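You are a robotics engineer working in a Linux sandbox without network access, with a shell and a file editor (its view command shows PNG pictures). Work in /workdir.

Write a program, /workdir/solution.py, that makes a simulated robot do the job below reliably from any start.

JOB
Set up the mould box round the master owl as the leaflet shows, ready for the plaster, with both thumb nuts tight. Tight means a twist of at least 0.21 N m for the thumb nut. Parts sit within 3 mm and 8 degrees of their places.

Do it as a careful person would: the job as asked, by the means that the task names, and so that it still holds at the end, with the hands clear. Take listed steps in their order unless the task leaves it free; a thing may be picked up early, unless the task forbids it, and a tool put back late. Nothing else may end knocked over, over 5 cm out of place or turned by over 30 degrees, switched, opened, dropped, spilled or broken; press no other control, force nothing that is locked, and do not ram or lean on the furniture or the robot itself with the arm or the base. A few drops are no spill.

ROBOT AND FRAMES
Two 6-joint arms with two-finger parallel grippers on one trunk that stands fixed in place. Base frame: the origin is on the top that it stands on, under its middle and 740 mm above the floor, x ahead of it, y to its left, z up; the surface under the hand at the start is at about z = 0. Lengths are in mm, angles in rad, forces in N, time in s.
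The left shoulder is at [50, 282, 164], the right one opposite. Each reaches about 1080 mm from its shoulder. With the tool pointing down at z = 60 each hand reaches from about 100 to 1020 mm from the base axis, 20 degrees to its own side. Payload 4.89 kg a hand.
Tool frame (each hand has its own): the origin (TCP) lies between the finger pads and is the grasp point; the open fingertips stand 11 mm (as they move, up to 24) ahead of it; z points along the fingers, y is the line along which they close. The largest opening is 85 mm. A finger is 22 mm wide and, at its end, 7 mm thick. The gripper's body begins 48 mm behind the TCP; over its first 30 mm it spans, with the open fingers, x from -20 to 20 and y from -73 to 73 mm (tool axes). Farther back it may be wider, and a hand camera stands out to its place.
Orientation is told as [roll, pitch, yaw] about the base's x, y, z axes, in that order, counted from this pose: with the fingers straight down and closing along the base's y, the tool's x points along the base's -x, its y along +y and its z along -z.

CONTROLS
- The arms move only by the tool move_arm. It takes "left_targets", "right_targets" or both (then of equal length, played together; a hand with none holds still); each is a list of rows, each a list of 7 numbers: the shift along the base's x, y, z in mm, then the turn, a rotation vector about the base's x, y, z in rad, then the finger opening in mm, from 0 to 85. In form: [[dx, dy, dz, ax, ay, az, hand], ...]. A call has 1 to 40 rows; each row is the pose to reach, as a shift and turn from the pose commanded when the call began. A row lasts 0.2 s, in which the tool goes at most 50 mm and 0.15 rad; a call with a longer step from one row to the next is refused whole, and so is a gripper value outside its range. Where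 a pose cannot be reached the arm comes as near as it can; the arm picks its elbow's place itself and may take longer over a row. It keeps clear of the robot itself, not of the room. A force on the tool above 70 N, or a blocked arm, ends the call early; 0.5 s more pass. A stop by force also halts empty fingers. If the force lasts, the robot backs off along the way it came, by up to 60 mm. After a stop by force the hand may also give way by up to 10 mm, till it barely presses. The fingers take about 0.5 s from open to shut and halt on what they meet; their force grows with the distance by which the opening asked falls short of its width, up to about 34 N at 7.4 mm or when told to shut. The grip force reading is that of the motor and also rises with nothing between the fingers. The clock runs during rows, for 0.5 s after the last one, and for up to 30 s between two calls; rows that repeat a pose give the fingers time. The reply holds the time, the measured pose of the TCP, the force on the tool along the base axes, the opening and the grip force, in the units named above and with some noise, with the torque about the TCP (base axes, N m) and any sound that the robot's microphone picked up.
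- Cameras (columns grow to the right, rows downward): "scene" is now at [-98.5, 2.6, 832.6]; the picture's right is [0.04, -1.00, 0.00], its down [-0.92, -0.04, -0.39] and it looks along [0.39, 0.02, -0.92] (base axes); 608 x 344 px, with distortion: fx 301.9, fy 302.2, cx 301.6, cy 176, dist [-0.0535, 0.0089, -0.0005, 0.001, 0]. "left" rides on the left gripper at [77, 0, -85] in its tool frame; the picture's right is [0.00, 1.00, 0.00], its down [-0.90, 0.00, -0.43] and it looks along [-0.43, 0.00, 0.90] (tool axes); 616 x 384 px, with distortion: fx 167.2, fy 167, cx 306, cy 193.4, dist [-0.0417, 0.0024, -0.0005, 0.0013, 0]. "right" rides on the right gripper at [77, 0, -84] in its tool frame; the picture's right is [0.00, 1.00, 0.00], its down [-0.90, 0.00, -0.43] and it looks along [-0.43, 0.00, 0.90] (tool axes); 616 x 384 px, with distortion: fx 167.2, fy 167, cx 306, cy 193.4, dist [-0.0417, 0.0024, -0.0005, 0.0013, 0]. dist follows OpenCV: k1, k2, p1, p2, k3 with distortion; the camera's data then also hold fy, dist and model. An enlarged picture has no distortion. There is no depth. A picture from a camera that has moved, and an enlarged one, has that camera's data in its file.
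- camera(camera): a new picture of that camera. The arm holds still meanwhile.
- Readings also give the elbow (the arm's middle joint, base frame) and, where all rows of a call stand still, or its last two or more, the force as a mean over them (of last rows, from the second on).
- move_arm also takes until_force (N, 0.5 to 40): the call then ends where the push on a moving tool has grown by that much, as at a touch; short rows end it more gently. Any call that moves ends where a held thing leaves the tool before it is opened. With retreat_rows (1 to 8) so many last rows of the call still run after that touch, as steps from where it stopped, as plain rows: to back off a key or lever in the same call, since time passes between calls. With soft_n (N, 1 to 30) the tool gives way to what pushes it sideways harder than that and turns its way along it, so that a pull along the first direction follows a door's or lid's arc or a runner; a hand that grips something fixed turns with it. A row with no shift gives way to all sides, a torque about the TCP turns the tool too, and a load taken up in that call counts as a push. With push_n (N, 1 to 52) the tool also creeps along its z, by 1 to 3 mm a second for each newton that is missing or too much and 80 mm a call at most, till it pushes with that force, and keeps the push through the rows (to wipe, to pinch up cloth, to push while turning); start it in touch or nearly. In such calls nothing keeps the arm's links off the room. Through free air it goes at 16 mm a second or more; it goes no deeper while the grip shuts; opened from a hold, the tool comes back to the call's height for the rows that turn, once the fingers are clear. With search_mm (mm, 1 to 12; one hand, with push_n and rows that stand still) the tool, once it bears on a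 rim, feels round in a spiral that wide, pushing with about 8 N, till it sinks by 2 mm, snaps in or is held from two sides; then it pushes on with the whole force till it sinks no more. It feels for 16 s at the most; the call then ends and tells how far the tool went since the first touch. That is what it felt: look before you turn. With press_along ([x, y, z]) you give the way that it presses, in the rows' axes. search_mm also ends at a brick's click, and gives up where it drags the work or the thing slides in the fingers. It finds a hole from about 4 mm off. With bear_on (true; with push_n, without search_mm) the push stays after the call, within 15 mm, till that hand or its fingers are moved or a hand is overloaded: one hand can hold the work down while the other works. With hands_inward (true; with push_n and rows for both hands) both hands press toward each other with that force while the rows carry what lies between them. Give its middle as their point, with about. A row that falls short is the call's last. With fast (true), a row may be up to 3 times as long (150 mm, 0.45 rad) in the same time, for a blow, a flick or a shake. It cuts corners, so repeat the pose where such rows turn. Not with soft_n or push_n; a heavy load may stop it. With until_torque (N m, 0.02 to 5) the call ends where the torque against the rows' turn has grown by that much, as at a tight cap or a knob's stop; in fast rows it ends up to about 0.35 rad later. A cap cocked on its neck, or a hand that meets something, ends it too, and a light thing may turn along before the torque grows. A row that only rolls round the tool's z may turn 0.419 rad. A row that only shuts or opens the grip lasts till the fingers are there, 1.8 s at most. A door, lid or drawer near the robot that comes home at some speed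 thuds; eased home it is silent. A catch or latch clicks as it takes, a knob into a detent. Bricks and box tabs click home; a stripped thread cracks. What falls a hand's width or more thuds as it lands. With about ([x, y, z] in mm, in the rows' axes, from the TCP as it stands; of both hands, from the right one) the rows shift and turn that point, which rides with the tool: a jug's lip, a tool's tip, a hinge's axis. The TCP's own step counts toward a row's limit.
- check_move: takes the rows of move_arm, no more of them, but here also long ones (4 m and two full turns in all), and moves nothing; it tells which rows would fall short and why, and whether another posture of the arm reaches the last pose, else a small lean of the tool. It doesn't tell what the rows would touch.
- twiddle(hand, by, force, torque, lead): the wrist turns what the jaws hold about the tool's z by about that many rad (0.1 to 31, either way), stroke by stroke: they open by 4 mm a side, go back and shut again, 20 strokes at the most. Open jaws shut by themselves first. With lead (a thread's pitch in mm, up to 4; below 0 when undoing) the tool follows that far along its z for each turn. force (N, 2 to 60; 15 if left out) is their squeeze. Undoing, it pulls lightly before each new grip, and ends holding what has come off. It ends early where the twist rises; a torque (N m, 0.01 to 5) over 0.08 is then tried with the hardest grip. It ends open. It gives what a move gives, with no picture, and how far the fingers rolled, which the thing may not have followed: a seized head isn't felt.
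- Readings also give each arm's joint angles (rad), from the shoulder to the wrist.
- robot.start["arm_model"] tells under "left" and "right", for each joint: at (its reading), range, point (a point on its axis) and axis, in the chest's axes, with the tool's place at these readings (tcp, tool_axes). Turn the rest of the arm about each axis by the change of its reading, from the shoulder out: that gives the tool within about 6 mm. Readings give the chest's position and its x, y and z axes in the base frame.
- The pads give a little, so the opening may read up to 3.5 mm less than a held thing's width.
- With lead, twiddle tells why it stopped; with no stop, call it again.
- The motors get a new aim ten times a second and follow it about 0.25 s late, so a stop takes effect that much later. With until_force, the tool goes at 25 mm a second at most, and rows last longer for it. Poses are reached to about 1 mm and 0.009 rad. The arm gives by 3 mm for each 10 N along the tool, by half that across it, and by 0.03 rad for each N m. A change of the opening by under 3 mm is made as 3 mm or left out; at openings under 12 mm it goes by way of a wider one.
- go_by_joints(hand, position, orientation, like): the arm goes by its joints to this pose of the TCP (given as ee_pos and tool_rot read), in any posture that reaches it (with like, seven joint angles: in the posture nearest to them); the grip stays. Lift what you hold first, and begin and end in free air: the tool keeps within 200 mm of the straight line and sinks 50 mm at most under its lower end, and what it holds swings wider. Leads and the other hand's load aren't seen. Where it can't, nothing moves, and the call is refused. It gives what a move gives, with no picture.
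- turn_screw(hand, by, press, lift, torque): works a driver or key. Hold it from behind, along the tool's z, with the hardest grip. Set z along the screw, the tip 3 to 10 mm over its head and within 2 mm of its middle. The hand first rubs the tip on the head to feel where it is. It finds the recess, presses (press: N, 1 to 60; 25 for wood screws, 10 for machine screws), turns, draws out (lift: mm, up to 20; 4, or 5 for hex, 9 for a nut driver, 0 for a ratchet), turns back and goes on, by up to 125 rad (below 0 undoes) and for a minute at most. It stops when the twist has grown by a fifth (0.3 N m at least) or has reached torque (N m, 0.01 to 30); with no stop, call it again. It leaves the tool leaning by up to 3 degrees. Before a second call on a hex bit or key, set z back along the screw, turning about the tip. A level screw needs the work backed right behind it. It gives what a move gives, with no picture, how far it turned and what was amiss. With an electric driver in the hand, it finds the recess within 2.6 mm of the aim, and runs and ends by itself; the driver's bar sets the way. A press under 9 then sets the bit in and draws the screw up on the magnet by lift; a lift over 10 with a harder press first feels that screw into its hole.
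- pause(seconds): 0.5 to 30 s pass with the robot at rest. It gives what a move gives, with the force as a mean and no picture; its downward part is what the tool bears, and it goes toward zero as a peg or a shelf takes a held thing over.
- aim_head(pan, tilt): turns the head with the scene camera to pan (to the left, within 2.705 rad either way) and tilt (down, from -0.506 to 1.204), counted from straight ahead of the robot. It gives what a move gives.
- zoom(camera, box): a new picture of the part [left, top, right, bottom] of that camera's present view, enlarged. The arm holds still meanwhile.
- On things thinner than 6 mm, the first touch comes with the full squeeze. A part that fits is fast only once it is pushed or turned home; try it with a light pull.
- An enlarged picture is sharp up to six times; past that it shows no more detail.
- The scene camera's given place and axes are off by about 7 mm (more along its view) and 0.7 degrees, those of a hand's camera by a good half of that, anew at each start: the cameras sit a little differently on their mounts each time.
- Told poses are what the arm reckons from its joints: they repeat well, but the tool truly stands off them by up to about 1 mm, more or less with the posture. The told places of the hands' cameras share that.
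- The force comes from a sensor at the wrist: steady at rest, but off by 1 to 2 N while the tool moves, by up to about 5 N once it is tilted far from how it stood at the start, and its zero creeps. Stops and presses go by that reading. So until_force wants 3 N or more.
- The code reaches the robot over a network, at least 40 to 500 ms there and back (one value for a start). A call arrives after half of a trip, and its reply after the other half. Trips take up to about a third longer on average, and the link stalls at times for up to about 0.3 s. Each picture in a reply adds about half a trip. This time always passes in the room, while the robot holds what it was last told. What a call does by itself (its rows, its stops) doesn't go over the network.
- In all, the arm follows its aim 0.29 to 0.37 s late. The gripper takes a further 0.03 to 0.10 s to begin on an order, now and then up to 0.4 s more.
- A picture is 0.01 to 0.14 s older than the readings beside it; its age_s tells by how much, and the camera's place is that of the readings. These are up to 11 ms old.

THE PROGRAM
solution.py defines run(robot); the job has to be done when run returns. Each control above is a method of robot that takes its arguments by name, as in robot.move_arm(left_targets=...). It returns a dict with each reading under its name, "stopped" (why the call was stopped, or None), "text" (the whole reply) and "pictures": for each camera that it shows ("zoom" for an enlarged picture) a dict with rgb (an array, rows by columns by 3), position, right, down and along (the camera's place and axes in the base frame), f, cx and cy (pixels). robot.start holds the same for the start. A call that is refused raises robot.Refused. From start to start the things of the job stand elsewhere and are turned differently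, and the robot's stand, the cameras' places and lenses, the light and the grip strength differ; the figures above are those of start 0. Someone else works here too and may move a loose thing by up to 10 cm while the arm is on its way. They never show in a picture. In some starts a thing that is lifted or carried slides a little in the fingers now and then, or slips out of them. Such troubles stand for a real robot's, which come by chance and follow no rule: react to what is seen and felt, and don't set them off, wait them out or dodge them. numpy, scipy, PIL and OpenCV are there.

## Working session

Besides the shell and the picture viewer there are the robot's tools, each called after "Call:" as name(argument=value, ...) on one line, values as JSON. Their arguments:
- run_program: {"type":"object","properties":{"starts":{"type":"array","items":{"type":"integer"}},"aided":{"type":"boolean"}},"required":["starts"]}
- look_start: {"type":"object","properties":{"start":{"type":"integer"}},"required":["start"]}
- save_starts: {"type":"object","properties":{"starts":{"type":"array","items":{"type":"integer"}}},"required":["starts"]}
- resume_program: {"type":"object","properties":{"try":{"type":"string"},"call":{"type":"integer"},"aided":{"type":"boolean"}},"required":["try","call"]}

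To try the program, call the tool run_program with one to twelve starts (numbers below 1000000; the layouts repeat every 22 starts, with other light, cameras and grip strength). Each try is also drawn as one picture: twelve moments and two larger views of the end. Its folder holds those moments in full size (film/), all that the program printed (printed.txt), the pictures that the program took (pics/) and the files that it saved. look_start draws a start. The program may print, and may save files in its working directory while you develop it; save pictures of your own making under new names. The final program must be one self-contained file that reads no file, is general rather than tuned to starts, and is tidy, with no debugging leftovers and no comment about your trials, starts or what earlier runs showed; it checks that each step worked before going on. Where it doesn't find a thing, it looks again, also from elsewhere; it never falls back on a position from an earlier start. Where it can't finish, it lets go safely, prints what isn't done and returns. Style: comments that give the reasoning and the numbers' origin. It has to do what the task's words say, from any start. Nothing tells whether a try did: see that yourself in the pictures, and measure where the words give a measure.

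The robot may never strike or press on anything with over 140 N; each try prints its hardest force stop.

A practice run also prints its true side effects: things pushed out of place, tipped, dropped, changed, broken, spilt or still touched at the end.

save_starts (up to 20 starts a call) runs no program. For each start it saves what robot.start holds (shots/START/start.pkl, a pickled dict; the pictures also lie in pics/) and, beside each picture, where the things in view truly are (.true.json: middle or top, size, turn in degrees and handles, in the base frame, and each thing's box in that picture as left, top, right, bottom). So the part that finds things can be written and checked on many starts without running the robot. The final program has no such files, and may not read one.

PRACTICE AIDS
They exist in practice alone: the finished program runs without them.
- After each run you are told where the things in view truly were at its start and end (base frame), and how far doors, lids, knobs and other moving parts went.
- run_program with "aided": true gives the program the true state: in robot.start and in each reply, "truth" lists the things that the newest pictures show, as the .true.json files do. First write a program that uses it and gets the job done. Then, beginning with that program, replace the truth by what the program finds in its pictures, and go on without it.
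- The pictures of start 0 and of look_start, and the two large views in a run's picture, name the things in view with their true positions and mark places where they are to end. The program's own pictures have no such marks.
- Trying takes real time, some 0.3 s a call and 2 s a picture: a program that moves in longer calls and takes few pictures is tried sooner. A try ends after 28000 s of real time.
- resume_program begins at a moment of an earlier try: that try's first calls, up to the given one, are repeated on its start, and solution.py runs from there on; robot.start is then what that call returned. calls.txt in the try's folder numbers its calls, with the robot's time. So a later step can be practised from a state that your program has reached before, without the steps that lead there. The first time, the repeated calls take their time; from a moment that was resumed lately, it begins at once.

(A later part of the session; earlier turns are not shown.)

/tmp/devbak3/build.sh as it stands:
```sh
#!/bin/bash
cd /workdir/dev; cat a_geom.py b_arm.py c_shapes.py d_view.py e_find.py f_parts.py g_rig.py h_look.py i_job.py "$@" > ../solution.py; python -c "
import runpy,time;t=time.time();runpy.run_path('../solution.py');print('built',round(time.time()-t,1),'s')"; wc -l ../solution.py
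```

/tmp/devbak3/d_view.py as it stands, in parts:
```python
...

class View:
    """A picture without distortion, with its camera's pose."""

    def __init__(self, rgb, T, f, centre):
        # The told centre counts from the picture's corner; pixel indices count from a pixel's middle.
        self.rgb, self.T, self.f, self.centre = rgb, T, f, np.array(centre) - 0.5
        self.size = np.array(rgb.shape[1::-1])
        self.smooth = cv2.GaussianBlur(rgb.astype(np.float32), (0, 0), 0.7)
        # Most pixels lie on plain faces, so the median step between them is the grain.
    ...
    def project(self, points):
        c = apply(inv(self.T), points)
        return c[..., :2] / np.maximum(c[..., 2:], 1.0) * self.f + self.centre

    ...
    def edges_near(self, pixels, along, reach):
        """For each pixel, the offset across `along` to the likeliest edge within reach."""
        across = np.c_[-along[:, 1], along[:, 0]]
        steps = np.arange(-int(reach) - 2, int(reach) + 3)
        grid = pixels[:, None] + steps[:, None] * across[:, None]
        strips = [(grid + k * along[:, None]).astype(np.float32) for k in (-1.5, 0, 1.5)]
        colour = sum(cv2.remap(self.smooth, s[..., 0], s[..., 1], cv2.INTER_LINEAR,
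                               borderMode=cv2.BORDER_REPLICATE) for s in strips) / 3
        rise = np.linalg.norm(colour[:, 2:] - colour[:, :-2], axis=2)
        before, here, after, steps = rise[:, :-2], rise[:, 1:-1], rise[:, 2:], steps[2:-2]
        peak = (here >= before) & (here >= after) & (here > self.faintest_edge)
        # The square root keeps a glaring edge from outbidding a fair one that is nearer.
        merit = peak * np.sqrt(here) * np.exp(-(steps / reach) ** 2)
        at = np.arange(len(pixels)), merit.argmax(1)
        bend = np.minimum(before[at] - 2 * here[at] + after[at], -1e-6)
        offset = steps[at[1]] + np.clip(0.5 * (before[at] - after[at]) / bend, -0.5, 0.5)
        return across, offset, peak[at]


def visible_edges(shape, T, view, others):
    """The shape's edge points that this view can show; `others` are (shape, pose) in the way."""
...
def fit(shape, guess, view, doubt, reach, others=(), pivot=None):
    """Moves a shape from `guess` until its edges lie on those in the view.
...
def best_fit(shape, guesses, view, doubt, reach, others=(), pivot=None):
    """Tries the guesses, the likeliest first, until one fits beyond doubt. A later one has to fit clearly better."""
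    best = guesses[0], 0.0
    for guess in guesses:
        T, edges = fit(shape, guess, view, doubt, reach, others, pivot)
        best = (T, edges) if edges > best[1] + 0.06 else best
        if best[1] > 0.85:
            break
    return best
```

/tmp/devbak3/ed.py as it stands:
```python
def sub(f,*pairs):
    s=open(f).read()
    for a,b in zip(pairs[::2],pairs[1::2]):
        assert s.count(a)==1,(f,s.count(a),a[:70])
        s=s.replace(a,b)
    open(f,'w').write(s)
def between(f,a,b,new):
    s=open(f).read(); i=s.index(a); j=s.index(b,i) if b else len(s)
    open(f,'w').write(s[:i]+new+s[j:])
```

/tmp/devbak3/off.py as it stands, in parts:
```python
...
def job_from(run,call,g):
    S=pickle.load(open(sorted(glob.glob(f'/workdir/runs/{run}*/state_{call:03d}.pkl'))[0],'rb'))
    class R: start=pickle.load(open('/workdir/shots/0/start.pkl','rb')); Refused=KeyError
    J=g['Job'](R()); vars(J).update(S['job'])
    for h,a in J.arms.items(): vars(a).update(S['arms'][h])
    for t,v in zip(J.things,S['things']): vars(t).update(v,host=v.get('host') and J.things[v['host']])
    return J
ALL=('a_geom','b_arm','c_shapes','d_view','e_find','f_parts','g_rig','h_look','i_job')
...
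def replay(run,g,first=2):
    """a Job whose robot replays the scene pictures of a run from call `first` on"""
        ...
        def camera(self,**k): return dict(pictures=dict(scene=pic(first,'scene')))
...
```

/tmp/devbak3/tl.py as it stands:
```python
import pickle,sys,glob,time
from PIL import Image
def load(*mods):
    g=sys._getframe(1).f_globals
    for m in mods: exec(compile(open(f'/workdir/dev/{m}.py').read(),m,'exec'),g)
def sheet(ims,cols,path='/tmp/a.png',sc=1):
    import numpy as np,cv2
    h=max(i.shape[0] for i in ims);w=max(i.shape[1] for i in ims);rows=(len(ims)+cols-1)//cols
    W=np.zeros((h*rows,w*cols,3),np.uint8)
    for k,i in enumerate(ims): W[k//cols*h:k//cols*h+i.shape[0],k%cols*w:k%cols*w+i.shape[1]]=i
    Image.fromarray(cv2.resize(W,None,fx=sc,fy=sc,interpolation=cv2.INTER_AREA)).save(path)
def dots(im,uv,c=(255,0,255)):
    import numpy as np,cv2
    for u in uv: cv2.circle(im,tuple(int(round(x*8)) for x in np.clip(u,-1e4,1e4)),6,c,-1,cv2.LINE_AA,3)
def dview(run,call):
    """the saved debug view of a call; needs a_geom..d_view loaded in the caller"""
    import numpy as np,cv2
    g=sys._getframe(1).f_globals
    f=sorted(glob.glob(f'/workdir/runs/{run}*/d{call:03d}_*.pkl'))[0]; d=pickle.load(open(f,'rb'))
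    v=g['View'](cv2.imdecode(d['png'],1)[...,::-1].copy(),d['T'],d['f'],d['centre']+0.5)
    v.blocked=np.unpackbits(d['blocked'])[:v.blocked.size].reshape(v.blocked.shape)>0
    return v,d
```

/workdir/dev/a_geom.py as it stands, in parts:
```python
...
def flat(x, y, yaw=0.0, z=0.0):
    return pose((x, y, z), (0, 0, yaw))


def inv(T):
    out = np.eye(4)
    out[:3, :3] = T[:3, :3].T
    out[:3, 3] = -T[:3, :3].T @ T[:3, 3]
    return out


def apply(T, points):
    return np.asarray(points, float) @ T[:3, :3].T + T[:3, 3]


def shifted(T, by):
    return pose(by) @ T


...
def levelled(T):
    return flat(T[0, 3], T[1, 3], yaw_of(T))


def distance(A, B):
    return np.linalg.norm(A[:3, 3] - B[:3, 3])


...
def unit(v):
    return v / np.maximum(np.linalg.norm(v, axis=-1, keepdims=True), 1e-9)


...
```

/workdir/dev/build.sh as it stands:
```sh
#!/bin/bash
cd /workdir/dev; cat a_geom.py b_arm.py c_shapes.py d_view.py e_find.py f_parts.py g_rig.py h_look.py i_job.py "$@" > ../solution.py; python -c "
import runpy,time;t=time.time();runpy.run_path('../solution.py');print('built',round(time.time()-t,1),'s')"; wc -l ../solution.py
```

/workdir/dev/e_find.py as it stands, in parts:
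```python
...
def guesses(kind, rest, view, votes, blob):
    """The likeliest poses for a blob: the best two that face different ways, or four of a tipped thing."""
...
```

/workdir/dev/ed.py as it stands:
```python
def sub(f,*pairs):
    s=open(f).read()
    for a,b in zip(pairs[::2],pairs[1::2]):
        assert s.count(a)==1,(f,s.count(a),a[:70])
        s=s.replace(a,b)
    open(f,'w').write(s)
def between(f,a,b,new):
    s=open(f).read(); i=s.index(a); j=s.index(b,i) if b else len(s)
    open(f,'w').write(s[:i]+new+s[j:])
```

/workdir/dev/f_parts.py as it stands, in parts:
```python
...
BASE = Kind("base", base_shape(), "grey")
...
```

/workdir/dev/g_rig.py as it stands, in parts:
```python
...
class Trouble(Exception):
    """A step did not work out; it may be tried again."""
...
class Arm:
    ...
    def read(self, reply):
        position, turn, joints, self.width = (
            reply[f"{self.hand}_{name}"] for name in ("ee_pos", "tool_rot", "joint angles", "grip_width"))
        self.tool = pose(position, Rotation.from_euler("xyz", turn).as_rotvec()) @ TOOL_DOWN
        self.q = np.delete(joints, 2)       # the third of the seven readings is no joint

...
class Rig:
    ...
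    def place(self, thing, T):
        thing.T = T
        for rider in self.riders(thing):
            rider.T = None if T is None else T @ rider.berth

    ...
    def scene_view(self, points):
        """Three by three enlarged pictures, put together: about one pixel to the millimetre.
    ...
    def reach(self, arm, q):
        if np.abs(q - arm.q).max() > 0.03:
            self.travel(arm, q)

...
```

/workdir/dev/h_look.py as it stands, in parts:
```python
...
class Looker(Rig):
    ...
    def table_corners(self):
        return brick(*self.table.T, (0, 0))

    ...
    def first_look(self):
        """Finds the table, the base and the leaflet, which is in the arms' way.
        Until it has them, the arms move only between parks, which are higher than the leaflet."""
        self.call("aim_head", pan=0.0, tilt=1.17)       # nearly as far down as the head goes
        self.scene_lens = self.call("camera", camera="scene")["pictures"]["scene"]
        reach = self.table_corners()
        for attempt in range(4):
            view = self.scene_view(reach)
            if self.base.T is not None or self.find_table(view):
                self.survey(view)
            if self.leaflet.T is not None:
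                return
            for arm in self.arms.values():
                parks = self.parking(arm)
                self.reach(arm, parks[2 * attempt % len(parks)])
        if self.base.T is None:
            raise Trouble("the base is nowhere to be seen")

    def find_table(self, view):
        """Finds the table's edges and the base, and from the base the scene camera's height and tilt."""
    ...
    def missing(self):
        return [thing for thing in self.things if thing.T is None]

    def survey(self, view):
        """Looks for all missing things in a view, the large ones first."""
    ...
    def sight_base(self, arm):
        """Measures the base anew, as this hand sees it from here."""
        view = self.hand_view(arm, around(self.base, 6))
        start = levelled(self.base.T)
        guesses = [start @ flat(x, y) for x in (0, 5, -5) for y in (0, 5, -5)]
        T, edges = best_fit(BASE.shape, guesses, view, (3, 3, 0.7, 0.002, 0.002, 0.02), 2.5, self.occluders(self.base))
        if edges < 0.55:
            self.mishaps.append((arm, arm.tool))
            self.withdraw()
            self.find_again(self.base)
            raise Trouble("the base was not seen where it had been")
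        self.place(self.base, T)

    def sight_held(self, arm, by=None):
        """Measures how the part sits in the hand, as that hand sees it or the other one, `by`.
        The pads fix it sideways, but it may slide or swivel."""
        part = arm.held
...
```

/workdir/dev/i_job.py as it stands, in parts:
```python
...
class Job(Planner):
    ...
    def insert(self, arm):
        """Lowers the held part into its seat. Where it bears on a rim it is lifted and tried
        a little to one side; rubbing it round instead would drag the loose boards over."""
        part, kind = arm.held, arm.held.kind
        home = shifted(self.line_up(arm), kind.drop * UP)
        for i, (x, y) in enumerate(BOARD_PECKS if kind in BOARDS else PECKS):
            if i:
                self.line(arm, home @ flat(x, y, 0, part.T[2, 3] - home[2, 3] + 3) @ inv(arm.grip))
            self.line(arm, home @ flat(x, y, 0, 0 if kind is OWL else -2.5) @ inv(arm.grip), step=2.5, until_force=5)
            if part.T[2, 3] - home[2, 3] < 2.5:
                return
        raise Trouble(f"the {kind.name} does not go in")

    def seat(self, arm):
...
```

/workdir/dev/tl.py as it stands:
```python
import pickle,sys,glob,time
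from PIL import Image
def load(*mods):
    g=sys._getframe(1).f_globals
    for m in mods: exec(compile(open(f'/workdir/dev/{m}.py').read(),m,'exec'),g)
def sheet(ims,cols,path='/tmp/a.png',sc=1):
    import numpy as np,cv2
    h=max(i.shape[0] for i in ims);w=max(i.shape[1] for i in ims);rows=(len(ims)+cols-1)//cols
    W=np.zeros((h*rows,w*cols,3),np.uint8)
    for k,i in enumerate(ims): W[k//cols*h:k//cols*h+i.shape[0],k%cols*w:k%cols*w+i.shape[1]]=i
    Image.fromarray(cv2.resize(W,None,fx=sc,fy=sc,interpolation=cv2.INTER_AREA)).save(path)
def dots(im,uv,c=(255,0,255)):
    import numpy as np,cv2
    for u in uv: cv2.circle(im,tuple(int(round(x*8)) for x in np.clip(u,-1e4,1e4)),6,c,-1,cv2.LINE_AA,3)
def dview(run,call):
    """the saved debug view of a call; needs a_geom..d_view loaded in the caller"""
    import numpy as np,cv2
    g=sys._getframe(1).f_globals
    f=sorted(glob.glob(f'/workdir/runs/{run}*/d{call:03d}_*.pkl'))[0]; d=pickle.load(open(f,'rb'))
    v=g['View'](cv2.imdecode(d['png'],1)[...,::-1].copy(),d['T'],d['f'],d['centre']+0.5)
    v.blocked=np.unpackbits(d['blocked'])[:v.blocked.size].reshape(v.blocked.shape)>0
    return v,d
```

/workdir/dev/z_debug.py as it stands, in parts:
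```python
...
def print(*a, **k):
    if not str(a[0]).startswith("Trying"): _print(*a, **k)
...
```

```bash
cd /workdir/dev; cat > /tmp/p.py <<'E'
from ed import *
sub('d_view.py','''        steps = np.arange(-int(reach) - 2, int(reach) + 3)
''','''        steps = np.arange(-int(reach) - 4, int(reach) + 5)
''','''        before, here, after, steps = rise[:, :-2], rise[:, 1:-1], rise[:, 2:], steps[2:-2]
        peak = (here >= before) & (here >= after) & (here > self.faintest_edge)
''','''        near = np.lib.stride_tricks.sliding_window_view(rise, 7, axis=1)
        before, here, after, steps = near[..., 2], near[..., 3], near[..., 4], steps[4:-4]
        # An edge's rise dies away within 3 pixels on both sides; that of a soft shadow goes on.
        flank = np.maximum(near[..., :3].min(2), near[..., 4:].min(2))
        peak = (here >= before) & (here >= after) & (here > self.faintest_edge) & (here > FLANK * flank)
''')
sub('d_view.py','''class View:''','''FLANK = 0
class View:''')
E
PYTHONPATH=.:$PYTHONPATH python /tmp/p.py
cat > /tmp/t10.py <<'E'
from off import *
import collections
load(*ALL)
J=job_from('026_start28',332,globals()); FL=(0,1.4,1.8)
S=collections.defaultdict(list); rng=np.random.default_rng(0)
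fs=[f for f in sorted(glob.glob('/workdir/runs/041_start*/d*.pkl')) if 'survey' not in f]
for f in fs[int(sys.argv[1])::3]:
    run=f.split('/')[-2]; name=f.split('/')[-1][5:-4]; D=pickle.load(open(f,'rb'))
    v=View(cv2.imdecode(D['png'],1)[...,::-1].copy(),D['T'],D['f'],D['centre']+0.5); v.blocked=np.unpackbits(D['blocked'])[:v.blocked.size].reshape(v.blocked.shape)>0
    i=D['focus'][0]; kind=J.things[i].kind; T=D['things'][i][1]
    if T is None: continue
    others=[] if name.startswith('held') else [(t.kind.shape,X) for k,(t,X) in enumerate(zip(J.things,D['before'])) if X is not None and k!=i]
    doubt=(3,3,.7,.002,.002,.02) if kind is BASE else (3,3,.3,.003,.003,.03)
    offs=[rng.normal(size=2) for _ in range(4)]; row=[]
    for FLANK in FL:
        T0,e=fit(kind.shape,T,v,doubt,2.5,others)
        res=[fit(kind.shape,shifted(T,(*(2.2*unit(o)),0)),v,doubt,2.5,others) for o in offs]
        bad=[(distance(r[0],T0)>.6) for r in res]
        row+=[e,np.mean(bad),max([r[1] for r,b in zip(res,bad) if b],default=0)]
    S[name].append(row)
for k in sorted(S):
    R=np.array(S[k]); print('%-18s %3d'%(k,len(R)),' | '.join('e %.2f min %.2f stuck %.2f at %.2f'%(R[:,j].mean(),R[:,j].min(),R[:,j+1].mean(),R[:,j+2].max()) for j in (0,3,6)))
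E
PYTHONPATH=.:$PYTHONPATH timeout 570 python /tmp/t10.py 0
```

```text
base                97 e 0.91 min 0.58 stuck 0.09 at 0.88 | e 0.88 min 0.49 stuck 0.04 at 0.72 | e 0.84 min 0.42 stuck 0.04 at 0.69
check_claw           5 e 0.99 min 0.97 stuck 0.00 at 0.00 | e 0.97 min 0.95 stuck 0.00 at 0.00 | e 0.91 min 0.87 stuck 0.00 at 0.00
check_clay_half      5 e 0.95 min 0.89 stuck 0.00 at 0.00 | e 0.92 min 0.85 stuck 0.00 at 0.00 | e 0.90 min 0.82 stuck 0.00 at 0.00
check_long_board     3 e 0.99 min 0.99 stuck 0.25 at 0.78 | e 0.96 min 0.95 stuck 0.25 at 0.74 | e 0.95 min 0.95 stuck 0.00 at 0.00
check_owl            2 e 0.83 min 0.82 stuck 0.00 at 0.00 | e 0.80 min 0.79 stuck 0.00 at 0.00 | e 0.79 min 0.78 stuck 0.00 at 0.00
check_plug           3 e 0.90 min 0.76 stuck 0.00 at 0.00 | e 0.90 min 0.76 stuck 0.00 at 0.00 | e 0.90 min 0.75 stuck 0.00 at 0.00
check_short_board    4 e 1.00 min 0.99 stuck 0.25 at 0.75 | e 0.99 min 0.98 stuck 0.19 at 0.74 | e 0.98 min 0.96 stuck 0.06 at 0.60
check_stud           8 e 0.99 min 0.98 stuck 0.00 at 0.00 | e 0.91 min 0.86 stuck 0.00 at 0.00 | e 0.78 min 0.66 stuck 0.00 at 0.00
check_thumb_nut      2 e 0.88 min 0.88 stuck 0.00 at 0.00 | e 0.78 min 0.78 stuck 0.00 at 0.00 | e 0.72 min 0.71 stuck 0.00 at 0.00
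held_claw            7 e 0.96 min 0.89 stuck 0.00 at 0.00 | e 0.94 min 0.88 stuck 0.00 at 0.00 | e 0.84 min 0.76 stuck 0.00 at 0.00
held_clay_half       8 e 0.96 min 0.92 stuck 0.03 at 0.48 | e 0.94 min 0.89 stuck 0.00 at 0.00 | e 0.91 min 0.84 stuck 0.00 at 0.00
held_long_board      9 e 0.98 min 0.93 stuck 0.69 at 0.82 | e 0.97 min 0.91 stuck 0.56 at 0.79 | e 0.95 min 0.88 stuck 0.50 at 0.77
held_owl             4 e 0.85 min 0.85 stuck 0.00 at 0.00 | e 0.80 min 0.77 stuck 0.00 at 0.00 | e 0.76 min 0.71 stuck 0.00 at 0.00
held_plug            3 e 0.95 min 0.89 stuck 0.00 at 0.00 | e 0.93 min 0.88 stuck 0.00 at 0.00 | e 0.90 min 0.88 stuck 0.00 at 0.00
held_short_board     9 e 0.99 min 0.96 stuck 0.22 at 0.74 | e 0.96 min 0.77 stuck 0.19 at 0.75 | e 0.95 min 0.77 stuck 0.11 at 0.62
held_stud           18 e 0.94 min 0.82 stuck 0.00 at 0.00 | e 0.90 min 0.74 stuck 0.00 at 0.00 | e 0.85 min 0.70 stuck 0.00 at 0.00
held_thumb_nut      13 e 0.81 min 0.75 stuck 0.00 at 0.00 | e 0.80 min 0.74 stuck 0.00 at 0.00 | e 0.79 min 0.72 stuck 0.00 at 0.00
sight_claw           5 e 1.00 min 0.99 stuck 0.00 at 0.00 | e 0.97 min 0.95 stuck 0.00 at 0.00 | e 0.92 min 0.85 stuck 0.00 at 0.00
sight_clay_half      6 e 0.99 min 0.99 stuck 0.00 at 0.00 | e 0.98 min 0.97 stuck 0.00 at 0.00 | e 0.93 min 0.88 stuck 0.00 at 0.00
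sight_long_board     3 e 0.98 min 0.94 stuck 0.25 at 0.73 | e 0.89 min 0.85 stuck 0.17 at 0.60 | e 0.83 min 0.77 stuck 0.08 at 0.57
sight_owl            3 e 0.84 min 0.81 stuck 0.00 at 0.00 | e 0.80 min 0.75 stuck 0.00 at 0.00 | e 0.75 min 0.70 stuck 0.00 at 0.00
sight_plug           4 e 0.99 min 0.98 stuck 0.00 at 0.00 | e 0.97 min 0.93 stuck 0.00 at 0.00 | e 0.90 min 0.74 stuck 0.00 at 0.00
sight_short_board    4 e 1.00 min 1.00 stuck 0.06 at 0.70 | e 1.00 min 0.99 stuck 0.00 at 0.00 | e 0.98 min 0.93 stuck 0.00 at 0.00
sight_stud           8 e 0.96 min 0.95 stuck 0.00 at 0.00 | e 0.94 min 0.92 stuck 0.00 at 0.00 | e 0.91 min 0.86 stuck 0.00 at 0.00
sight_thumb_nut      1 e 0.74 min 0.74 stuck 0.00 at 0.00 | e 0.73 min 0.73 stuck 0.00 at 0.00 | e 0.72 min 0.72 stuck 0.00 at 0.00
```

```bash
cd /workdir/dev; cat > /tmp/p.py <<'E'
from ed import *
sub('d_view.py','''    """Tries the guesses, the likeliest first, until one fits beyond doubt. A later one has to fit clearly better."""
    best = guesses[0], 0.0
    for guess in guesses:
        T, edges = fit(shape, guess, view, doubt, reach, others, pivot)
''','''    """Tries the guesses, the likeliest first, until one fits beyond doubt. A later one has to fit clearly better.
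    A fit can stick on a faint edge beside the true one, so the first guess is also tried with a longer reach."""
    best = guesses[0], 0.0
    for guess, far in [(guesses[0], reach), (guesses[0], 2.4 * reach)] + [(guess, reach) for guess in guesses[1:]]:
        T, edges = fit(shape, guess, view, doubt, far, others, pivot)
''')
sub('h_look.py','for x in (0, 5, -5) for y in (0, 5, -5)]','for x in (0, 4, -4) for y in (0, 4, -4)]')
s=open('/tmp/t10.py').read()
s=s.replace('FL=(0,1.4,1.8)','FL=(0,1.3)').replace('for j in (0,3,6)','for j in (0,3)').replace('fit(kind.shape,T,v,','best_fit(kind.shape,[T],v,').replace('fit(kind.shape,shifted(T,(*(2.2*unit(o)),0)),v','best_fit(kind.shape,[shifted(T,(*(2.2*unit(o)),0))],v')
open('/tmp/t10.py','w').write(s)
E
PYTHONPATH=.:$PYTHONPATH python /tmp/p.py
cat > /tmp/t11.py <<'E'
from off import *
load(*ALL)
for run in ['041_start%d'%s for s in (44,45,46,47,50,51)]+['026_start%d'%s for s in (27,30,31,32,33)]:
    out=[]
    for FLANK in (0,1.3):
        J=replay(run,globals())
        if not out:
            import json
            d=glob.glob(f'/workdir/runs/{run}')[0]
        J.robot.n=2; J.scene_lens=J.robot.camera()['pictures']['scene']; v=J.scene_view(J.table_corners()); v.blocked[:]=(v.rgb.max(2)==0)
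        J.find_table(v); J.survey(v); out.append([t.kind.name for t in J.missing()])
    print(run,*out,flush=True)
E
(PYTHONPATH=.:$PYTHONPATH timeout 570 python /tmp/t11.py > /tmp/o11 2>&1 &) ; PYTHONPATH=.:$PYTHONPATH timeout 570 python /tmp/t10.py 1 | grep "base\|board\|nut\|owl"; cat /tmp/o11
```

```text
base                96 e 0.91 min 0.70 stuck 0.01 at 0.80 | e 0.89 min 0.66 stuck 0.01 at 0.75
check_long_board     4 e 0.99 min 0.97 stuck 0.00 at 0.00 | e 0.97 min 0.96 stuck 0.00 at 0.00
check_owl            1 e 0.91 min 0.91 stuck 0.00 at 0.00 | e 0.91 min 0.91 stuck 0.00 at 0.00
check_short_board    6 e 0.97 min 0.87 stuck 0.00 at 0.00 | e 0.96 min 0.80 stuck 0.00 at 0.00
check_thumb_nut      8 e 0.84 min 0.80 stuck 0.00 at 0.00 | e 0.80 min 0.72 stuck 0.00 at 0.00
held_long_board      8 e 0.97 min 0.93 stuck 0.06 at 0.76 | e 0.97 min 0.93 stuck 0.09 at 0.76
held_owl             6 e 0.84 min 0.78 stuck 0.00 at 0.00 | e 0.81 min 0.72 stuck 0.00 at 0.00
held_short_board     6 e 0.99 min 0.96 stuck 0.00 at 0.00 | e 0.98 min 0.95 stuck 0.00 at 0.00
held_thumb_nut       5 e 0.83 min 0.79 stuck 0.00 at 0.00 | e 0.82 min 0.79 stuck 0.00 at 0.00
sight_long_board     4 e 0.99 min 0.97 stuck 0.00 at 0.00 | e 0.94 min 0.92 stuck 0.00 at 0.00
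sight_owl            1 e 0.84 min 0.84 stuck 0.00 at 0.00 | e 0.82 min 0.82 stuck 0.00 at 0.00
sight_short_board    6 e 1.00 min 1.00 stuck 0.00 at 0.00 | e 1.00 min 1.00 stuck 0.00 at 0.00
sight_thumb_nut      8 e 0.82 min 0.74 stuck 0.00 at 0.00 | e 0.80 min 0.72 stuck 0.00 at 0.00
041_start44 ['leaflet', 'rack', 'long board', 'long board', 'short board', 'short board', 'claw'] ['leaflet', 'rack', 'long board', 'long board', 'short board', 'short board', 'claw']
041_start45 ['leaflet'] ['leaflet']
041_start46 ['leaflet'] ['leaflet']
041_start47 ['leaflet', 'thumb nut'] ['leaflet', 'thumb nut']
041_start50 ['leaflet', 'clay half', 'plug', 'claw'] ['leaflet', 'clay half', 'plug', 'claw']
041_start51 ['leaflet', 'claw', 'thumb nut', 'thumb nut'] ['leaflet', 'claw', 'thumb nut', 'thumb nut']
026_start27 ['leaflet', 'plug', 'stud'] ['leaflet', 'plug', 'stud']
026_start30 ['plug', 'stud', 'claw'] ['plug', 'stud', 'claw']
026_start31 ['leaflet', 'stud', 'claw'] ['leaflet', 'stud', 'claw']
026_start32 ['leaflet', 'claw'] ['leaflet', 'claw']
Traceback (most recent call last):
  File "/tmp/t11.py", line 10, in <module>
    J.robot.n=2; J.scene_lens=J.robot.camera()['pictures']['scene']; v=J.scene_view(J.table_corners()); v.blocked[:]=(v.rgb.max(2)==0)
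                                                                       ~~~~~~~~~~~~^^^^^^^^^^^^^^^^^^^
  File "g_rig", line 149, in scene_view
  File "g_rig", line 134, in zoom
  File "g_rig", line 82, in call
  File "/workdir/dev/off.py", line 27, in zoom
    def zoom(self,**k): self.n+=1; return dict(pictures=dict(zoom=pic(self.n,'zoom')))
                                                                  ~~~^^^^^^^^^^^^^^^
  File "/workdir/dev/off.py", line 22, in pic
    p=json.load(open(f'{d}/pics/{n:03d}_{name}.json')); p['rgb']=np.array(Image.open(f'{d}/pics/{n:03d}_{name}.png').convert('RGB')); return p
                ~~~~^^^^^^^^^^^^^^^^^^^^^^^^^^^^^^^^^
FileNotFoundError: [Errno 2] No such file or directory: '/workdir/runs/026_start33/pics/010_zoom.json'
```

```bash
cd /workdir/dev; cat > /tmp/t12.py <<'E'
from off import *
load(*ALL)
J=job_from('026_start28',332,globals())
for run,calls,g in (('041_start50',(533,536,572,575),592),('041_start50',(173,176),None),('041_start46',(405,408),None),('041_start51',(224,),227)):
    g=g or [int(f.split('/')[-1][1:4]) for f in sorted(glob.glob(f'/workdir/runs/{run}/d*_base.pkl')) if int(f.split('/')[-1][1:4])>calls[-1]][1]
    good=dview(run,g)[1]['things'][1][1]
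    for c in calls:
        v,D=dview(run,c); others=[(t.kind.shape,T) for t,T in zip(J.things,D['before']) if T is not None and t.kind is not BASE]
        s=levelled(D['before'][1]); o=[]
        for FLANK in (0,1.3,1.5):
            T,e=best_fit(BASE.shape,[s@flat(x,y) for x in(0,4,-4) for y in(0,4,-4)],v,(3,3,.7,.002,.002,.02),2.5,others); o.append('%.2f %s'%(e,(inv(good)@T)[:3,3].round(1)))
        print(run,c,'online',(inv(good)@D['things'][1][1])[:3,3].round(1),'|',' | '.join(o))
E
PYTHONPATH=.:$PYTHONPATH python /tmp/t12.py
```

```text
041_start50 533 online [0.3 1.9 1. ] | 0.64 [0.3 2.  0.9] | 0.55 [0.2 1.9 0.8] | 0.59 [0.3 1.7 0.4]
041_start50 536 online [ 1.5  2.1 -0.4] | 0.75 [ 1.5  2.1 -0.6] | 0.68 [ 1.5  2.1 -0.5] | 0.61 [ 1.3  2.1 -0.2]
041_start50 572 online [0.2 2.3 1. ] | 0.73 [-0.3  0.4 -0.3] | 0.68 [ 0.3  0.5 -0.5] | 0.59 [0.3 2.3 0.8]
041_start50 575 online [0.6 2.3 0.3] | 0.75 [0.9 2.2 0.4] | 0.66 [0.8 2.2 0.2] | 0.57 [0.8 2.2 0.4]
041_start50 173 online [ 2.4 -0.3  0. ] | 0.89 [ 0.4 -0.2  0.2] | 0.81 [ 0.4 -0.3  0.1] | 0.81 [ 0.5 -0.3  0.1]
041_start50 176 online [ 2.3  0.1 -0.2] | 0.90 [0.3 0.1 0.1] | 0.90 [0.3 0.2 0.1] | 0.89 [0.3 0.2 0.1]
041_start46 405 online [-0.3  1.1 -0. ] | 0.75 [-0.3  1.1 -0. ] | 0.71 [-0.3  1.1 -0. ] | 0.70 [-0.3  1.1 -0. ]
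041_start46 408 online [-0.3  1.1 -0.4] | 0.75 [-0.3  1.1 -0.5] | 0.75 [ 0.9  1.1 -0.4] | 0.74 [ 0.7  1.1 -0.3]
041_start51 224 online [ 0.6 -0.1 -0.2] | 0.88 [ 0.1 -0.1 -0.2] | 0.88 [ 0. -0. -0.] | 0.86 [ 0. -0.  0.]
```

```bash
cd /workdir/dev; cat > /tmp/t13.py <<'E'
from off import *
load(*ALL); FLANK=1.3
J=job_from('026_start28',332,globals()); run='041_start50'
good=dview(run,592)[1]['things'][1][1]
for f in sorted(glob.glob(f'/workdir/runs/{run}/d*_base.pkl'))[-15:]:
    D=pickle.load(open(f,'rb')); h=min(D['arms'],key=lambda h:distance(D['arms'][h][0],D['T'])); print(f[-13:-9],h,(inv(good)@D['things'][1][1])[:3,3].round(1),end='; ')
ims=[]
for c in (533,536):
    v,D=dview(run,c); others=[(t.kind.shape,T) for t,T in zip(J.things,D['before']) if T is not None and t.kind is not BASE]
    im=cv2.resize(v.rgb,None,fx=3,fy=3,interpolation=cv2.INTER_CUBIC)
    for T,col in ((D['things'][1][1],(255,0,255)),(good,(0,255,0))):
        dots(im,v.project(apply(T,visible_edges(BASE.shape,T,v,others)[0]))*3+1,col)
    ims.append(im[40:840,1000:1650])
sheet(ims,2)
E
PYTHONPATH=.:$PYTHONPATH python /tmp/t13.py
```

```text
d475 right [-0.1  1.1  0.1]; d489 right [-0.3  0.4 -0.2]; d492 right [-0.3  0.5 -0.4]; d498 right [-0.3  0.4 -0.2]; d512 right [-0.2  0.8  0. ]; d515 right [-0.3  0.8 -0.2]; d521 right [ 0.1  1.  -0.1]; d533 right [0.3 1.9 1. ]; d536 right [ 1.5  2.1 -0.4]; d572 right [0.2 2.3 1. ]; d575 right [0.6 2.3 0.3]; d592 right [0. 0. 0.]; d604 right [ 0.1 -0.1  0. ]; d607 right [-0.   0.2 -0.4]; d616 right [ 0.2 -0.2 -0.2]; 
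```

View /tmp/a.png

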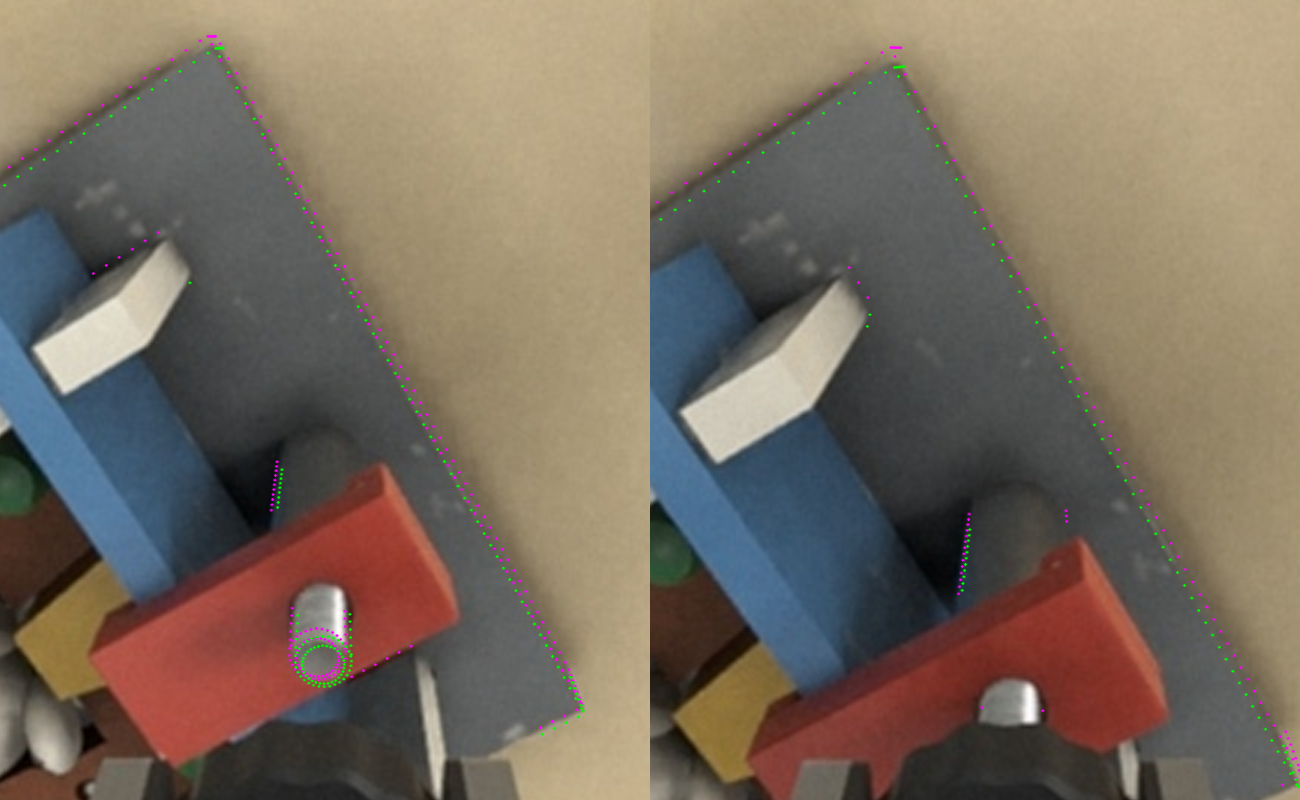

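```bash
cd /workdir/dev; cat > /tmp/p.py <<'E'
from ed import *
sub('d_view.py','''FLANK = 0
''','','FLANK * flank','1.3 * flank')
sub('h_look.py','''            raise Trouble("the base was not seen where it had been")
        self.place(self.base, T)
''','''            raise Trouble("the base was not seen where it had been")
        # Seen from above one of its sides, the base's shadow widens it by 2 mm and its edges fit worse.
        # Such a view counts only if it shows a larger shift than that.
        if edges > 0.78 or distance(T, self.base.T) > 3.5:
            self.place(self.base, T)
''')
sub('i_job.py','''                return
        raise Trouble(f"the {kind.name} does not go in")''','''                return
        self.mishaps.append((arm, arm.tool))        # so that it is next tried, and seen, from another side
        raise Trouble(f"the {kind.name} does not go in")''')
E
PYTHONPATH=.:$PYTHONPATH python /tmp/p.py; sed -n '/def edges_near/,/return across/p' d_view.py; ./build.sh z_debug.py
```

```text
    def edges_near(self, pixels, along, reach):
        """For each pixel, the offset across `along` to the likeliest edge within reach."""
        across = np.c_[-along[:, 1], along[:, 0]]
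        steps = np.arange(-int(reach) - 4, int(reach) + 5)
        grid = pixels[:, None] + steps[:, None] * across[:, None]
        strips = [(grid + k * along[:, None]).astype(np.float32) for k in (-1.5, 0, 1.5)]
        colour = sum(cv2.remap(self.smooth, s[..., 0], s[..., 1], cv2.INTER_LINEAR,
                               borderMode=cv2.BORDER_REPLICATE) for s in strips) / 3
        rise = np.linalg.norm(colour[:, 2:] - colour[:, :-2], axis=2)
        near = np.lib.stride_tricks.sliding_window_view(rise, 7, axis=1)
        before, here, after, steps = near[..., 2], near[..., 3], near[..., 4], steps[4:-4]
        # An edge's rise dies away within 3 pixels on both sides; that of a soft shadow goes on.
        flank = np.maximum(near[..., :3].min(2), near[..., 4:].min(2))
        peak = (here >= before) & (here >= after) & (here > self.faintest_edge) & (here > 1.3 * flank)
        # The square root keeps a glaring edge from outbidding a fair one that is nearer.
        merit = peak * np.sqrt(here) * np.exp(-(steps / reach) ** 2)
        at = np.arange(len(pixels)), merit.argmax(1)
        bend = np.minimum(before[at] - 2 * here[at] + after[at], -1e-6)
        offset = steps[at[1]] + np.clip(0.5 * (before[at] - after[at]) / bend, -0.5, 0.5)
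        return across, offset, peak[at]
built 0.5 s
2295 ../solution.py
```

```bash
cd /workdir/dev; cat > /tmp/p.py <<'E'
from ed import *
sub('i_job.py','''self.mishaps.append((arm, arm.tool))        # so that it is next tried, and seen, from another side''','''self.mishaps.append((arm, home @ inv(arm.grip)))        # so that it is next tried, and seen, from another side''')
E
PYTHONPATH=.:$PYTHONPATH python /tmp/p.py; awk 'length>120 {print FILENAME": "FNR": "length}' [a-i]_*.py; ./build.sh z_debug.py
```

```text
built 0.4 s
2295 ../solution.py
```

Call:
run_program(starts=[50,51,48,49], aided=true)

```text
start 50: the program ran to its end; ended at 1629 s after 628 calls; force stops 0; side effects: none; picture: runs/042_start50/film.png
truly, at the start (base frame, mm): mould base middle [331.0, -37.0, 57.0], turned -96.0 degrees; long mould board middle [349.0, 227.0, 41.0], turned -76.0 degrees; short mould board middle [259.0, 205.0, 37.0], turned -76.0 degrees; long mould board middle [393.0, 237.0, 41.0], turned -76.0 degrees; short mould board middle [304.0, 216.0, 37.0], turned -76.0 degrees; clay bed half middle [192.0, -488.0, 8.0], turned -107.0 degrees; clay bed half middle [253.0, -298.0, 8.0], turned -93.0 degrees; master owl middle [170.0, -92.0, 19.0], turned 59.0 degrees; register stud middle [571.0, -429.0, 12.0], turned 39.0 degrees; register stud middle [455.0, -27.0, 12.0], turned -47.0 degrees; register stud middle [84.0, -162.0, 12.0], turned 100.0 degrees; register stud middle [468.0, -88.0, 12.0], turned -59.0 degrees; clamp claw middle [333.0, -280.0, 9.0], turned 48.0 degrees; clamp claw middle [341.0, -468.0, 9.0], turned -109.0 degrees; thumb nut middle [197.0, 143.0, 9.0], turned 11.0 degrees; thumb nut middle [458.0, 147.0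, 9.0], turned -72.0 degrees
truly, at the end (base frame, mm): mould base middle [327.0, -38.0, 57.0], turned -97.0 degrees; long mould board middle [278.0, -31.0, 49.0], turned -97.0 degrees; short mould board middle [337.0, 37.0, 53.0], turned -7.0 degrees; long mould board middle [377.0, -43.0, 49.0], turned -97.0 degrees; short mould board middle [318.0, -111.0, 53.0], turned 173.0 degrees; clay bed half middle [304.0, -35.0, 30.0], turned -97.0 degrees; clay bed half middle [350.0, -41.0, 30.0], turned -97.0 degrees; master owl middle [329.0, -27.0, 41.0], turned -101.0 degrees; pouring plug middle [321.0, -88.0, 35.0], turned -96.0 degrees; register stud middle [355.0, -92.0, 40.0], turned 53.0 degrees; register stud middle [300.0, 20.0, 40.0], turned -36.0 degrees; register stud middle [367.0, 12.0, 40.0], turned 34.0 degrees; register stud middle [288.0, -83.0, 40.0], turned -36.0 degrees; clamp claw middle [316.0, -126.0, 87.0], turned -97.0 degrees; clamp claw middle [338.0, 51.0, 87.0], turned 83.0 degrees; thumb nut middle [315.0, -135.0, 104.0], turned 62.0 degrees
The mould box is set up, with both thumb nuts tight.
[628] END 1629 s xxxxxxxxxxxxxxxx

start 51: the program ran to its end; ended at 1047 s after 470 calls; force stops 0; side effects: none; picture: runs/042_start51/film.png
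truly, at the start (base frame, mm): mould base middle [151.0, 96.0, 57.0], turned 91.0 degrees; long mould board middle [413.0, 276.0, 41.0], turned -80.0 degrees; short mould board middle [322.0, 260.0, 37.0], turned -80.0 degrees; long mould board middle [458.0, 284.0, 41.0], turned -80.0 degrees; short mould board middle [367.0, 268.0, 37.0], turned -80.0 degrees; clay bed half middle [67.0, -132.0, 8.0], turned 110.0 degrees; clay bed half middle [347.0, -196.0, 8.0], turned -123.0 degrees; master owl middle [434.0, 30.0, 19.0], turned 133.0 degrees; pouring plug middle [326.0, 3.0, 13.0], turned 146.0 degrees; register stud middle [455.0, -66.0, 12.0], turned 123.0 degrees; register stud middle [258.0, -309.0, 12.0], turned 164.0 degrees; register stud middle [386.0, -43.0, 12.0], turned -89.0 degrees; clamp claw middle [505.0, -372.0, 9.0], turned -100.0 degrees; stud block middle [442.0, -195.0, 8.0], turned -90.0 degrees; mould leaflet middle [610.0, 86.0, 133.0], turned -88.0 degrees; board rack middle [390.0, 272.0, 9.0], turned -80.0 degrees
truly, at the end (base frame, mm): mould base middle [151.0, 96.0, 57.0], turned 90.0 degrees; long mould board middle [201.0, 96.0, 49.0], turned -89.0 degrees; short mould board middle [151.0, 22.0, 53.0], turned 0.0 degrees; long mould board middle [101.0, 95.0, 49.0], turned 91.0 degrees; short mould board middle [150.0, 170.0, 53.0], turned 0.0 degrees; clay bed half middle [173.0, 96.0, 30.0], turned 90.0 degrees; clay bed half middle [128.0, 96.0, 30.0], turned 90.0 degrees; master owl middle [150.0, 86.0, 41.0], turned 90.0 degrees; pouring plug middle [150.0, 147.0, 35.0], turned 90.0 degrees; register stud middle [183.0, 147.0, 40.0], turned 153.0 degrees; register stud middle [184.0, 42.0, 40.0], turned -41.0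 degrees; clamp claw middle [151.0, 7.0, 87.0], turned -90.0 degrees; clamp claw middle [151.0, 185.0, 87.0], turned 90.0 degrees; thumb nut middle [151.0, -2.0, 104.0], turned -82.0 degrees; thumb nut middle [150.0, 194.0, 104.0], turned -81.0 degrees; board rack middle [390.0, 272.0, 9.0], turned -80.0 degrees
The mould box is set up, with both thumb nuts tight.
[470] END 1047 s xxxxxxxxxxxxxxxx

start 48: the program ran to its end; ended at 982 s after 479 calls; force stops 0; side effects: none; picture: runs/042_start48/film.png
truly, at the start (base frame, mm): mould base middle [271.0, 27.0, 57.0], turned -84.0 degrees; long mould board middle [269.0, 279.0, 41.0], turned -65.0 degrees; short mould board middle [186.0, 240.0, 37.0], turned -65.0 degrees; long mould board middle [311.0, 298.0, 41.0], turned -65.0 degrees; short mould board middle [228.0, 259.0, 37.0], turned -65.0 degrees; clay bed half middle [95.0, -136.0, 8.0], turned -38.0 degrees; clay bed half middle [232.0, -296.0, 8.0], turned -99.0 degrees; master owl middle [292.0, -161.0, 19.0], turned -108.0 degrees; pouring plug middle [311.0, -304.0, 13.0], turned -91.0 degrees; register stud middle [466.0, -289.0, 12.0], turned 25.0 degrees; register stud middle [362.0, -128.0, 12.0], turned -143.0 degrees; register stud middle [567.0, -253.0, 12.0], turned -155.0 degrees; clamp claw middle [231.0, -453.0, 9.0], turned -170.0 degrees; thumb nut middle [86.0, 63.0, 9.0], turned 47.0 degrees; thumb nut middle [-12.0, 237.0, 9.0], turned -18.0 degrees; mould leaflet middle [539.0, 14.0, 133.0], turned -93.0 degrees
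truly, at the end (base frame, mm): mould base middle [270.0, 26.0, 57.0], turned -85.0 degrees; long mould board middle [220.0, 22.0, 49.0], turned -85.0 degrees; short mould board middle [263.0, 101.0, 53.0], turned 5.0 degrees; long mould board middle [320.0, 32.0, 49.0], turned -85.0 degrees; short mould board middle [277.0, -47.0, 53.0], turned -175.0 degrees; clay bed half middle [247.0, 24.0, 30.0], turned -84.0 degrees; clay bed half middle [292.0, 29.0, 30.0], turned -85.0 degrees; master owl middle [269.0, 38.0, 41.0], turned -85.0 degrees; pouring plug middle [274.0, -24.0, 35.0], turned -85.0 degrees; register stud middle [242.0, -27.0, 40.0], turned 88.0 degrees; register stud middle [307.0, -20.0, 40.0], turned -120.0 degrees; clamp claw middle [262.0, 114.0, 87.0], turned 95.0 degrees; clamp claw middle [279.0, -62.0, 87.0], turned -85.0 degrees; thumb nut middle [279.0, -71.0, 104.0], turned -15.0 degrees; thumb nut middle [261.0, 124.0, 104.0], turned -79.0 degrees
The mould box is set up, with both thumb nuts tight.
[479] END 982 s xxxxxxxxxxxxxxxx

start 49: the program ran to its end; ended at 918 s after 434 calls; force stops 0; side effects: none; picture: runs/042_start49/film.png
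truly, at the start (base frame, mm): mould base middle [359.0, -1.0, 57.0], turned -67.0 degrees; long mould board middle [440.0, 308.0, 41.0], turned -68.0 degrees; short mould board middle [354.0, 273.0, 37.0], turned -68.0 degrees; long mould board middle [482.0, 325.0, 41.0], turned -68.0 degrees; short mould board middle [397.0, 291.0, 37.0], turned -68.0 degrees; clay bed half middle [21.0, -153.0, 8.0], turned 149.0 degrees; clay bed half middle [143.0, -19.0, 8.0], turned -99.0 degrees; master owl middle [266.0, -226.0, 19.0], turned 16.0 degrees; pouring plug middle [201.0, -350.0, 13.0], turned -139.0 degrees; register stud middle [255.0, -361.0, 12.0], turned -179.0 degrees; register stud middle [521.0, -323.0, 12.0], turned -86.0 degrees; register stud middle [349.0, -304.0, 12.0], turned 119.0 degrees; register stud middle [511.0, -248.0, 12.0], turned 36.0 degrees; clamp claw middle [-6.0, -261.0, 9.0], turned -54.0 degrees; clamp claw middle [350.0, -386.0, 9.0], turned 119.0 degrees; thumb nut middle [74.0, 53.0, 9.0], turned -111.0 degrees
truly, at the end (base frame, mm): mould base middle [358.0, -2.0, 57.0], turned -67.0 degrees; long mould board middle [311.0, -22.0, 49.0], turned -67.0 degrees; short mould board middle [329.0, 66.0, 53.0], turned 23.0 degrees; long mould board middle [404.0, 17.0, 49.0], turned 113.0 degrees; short mould board middle [386.0, -71.0, 53.0], turned -157.0 degrees; clay bed half middle [337.0, -11.0, 30.0], turned -67.0 degrees; clay bed half middle [378.0, 7.0, 30.0], turned -67.0 degrees; master owl middle [353.0, 8.0, 41.0], turned -68.0 degrees; pouring plug middle [378.0, -49.0, 35.0], turned -67.0 degrees; register stud middle [367.0, 61.0, 40.0], turned -60.0 degrees; register stud middle [306.0, 35.0, 40.0],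 turned -71.0 degrees; register stud middle [408.0, -35.0, 40.0], turned 142.0 degrees; register stud middle [347.0, -61.0, 40.0], turned -12.0 degrees; clamp claw middle [323.0, 80.0, 87.0], turned 113.0 degrees; clamp claw middle [392.0, -85.0, 87.0], turned -67.0 degrees; thumb nut middle [320.0, 88.0, 104.0], turned -150.0 degrees
The mould box is set up, with both thumb nuts tight.
[434] END 918 s xxxxxxxxxxxxxxxx
```

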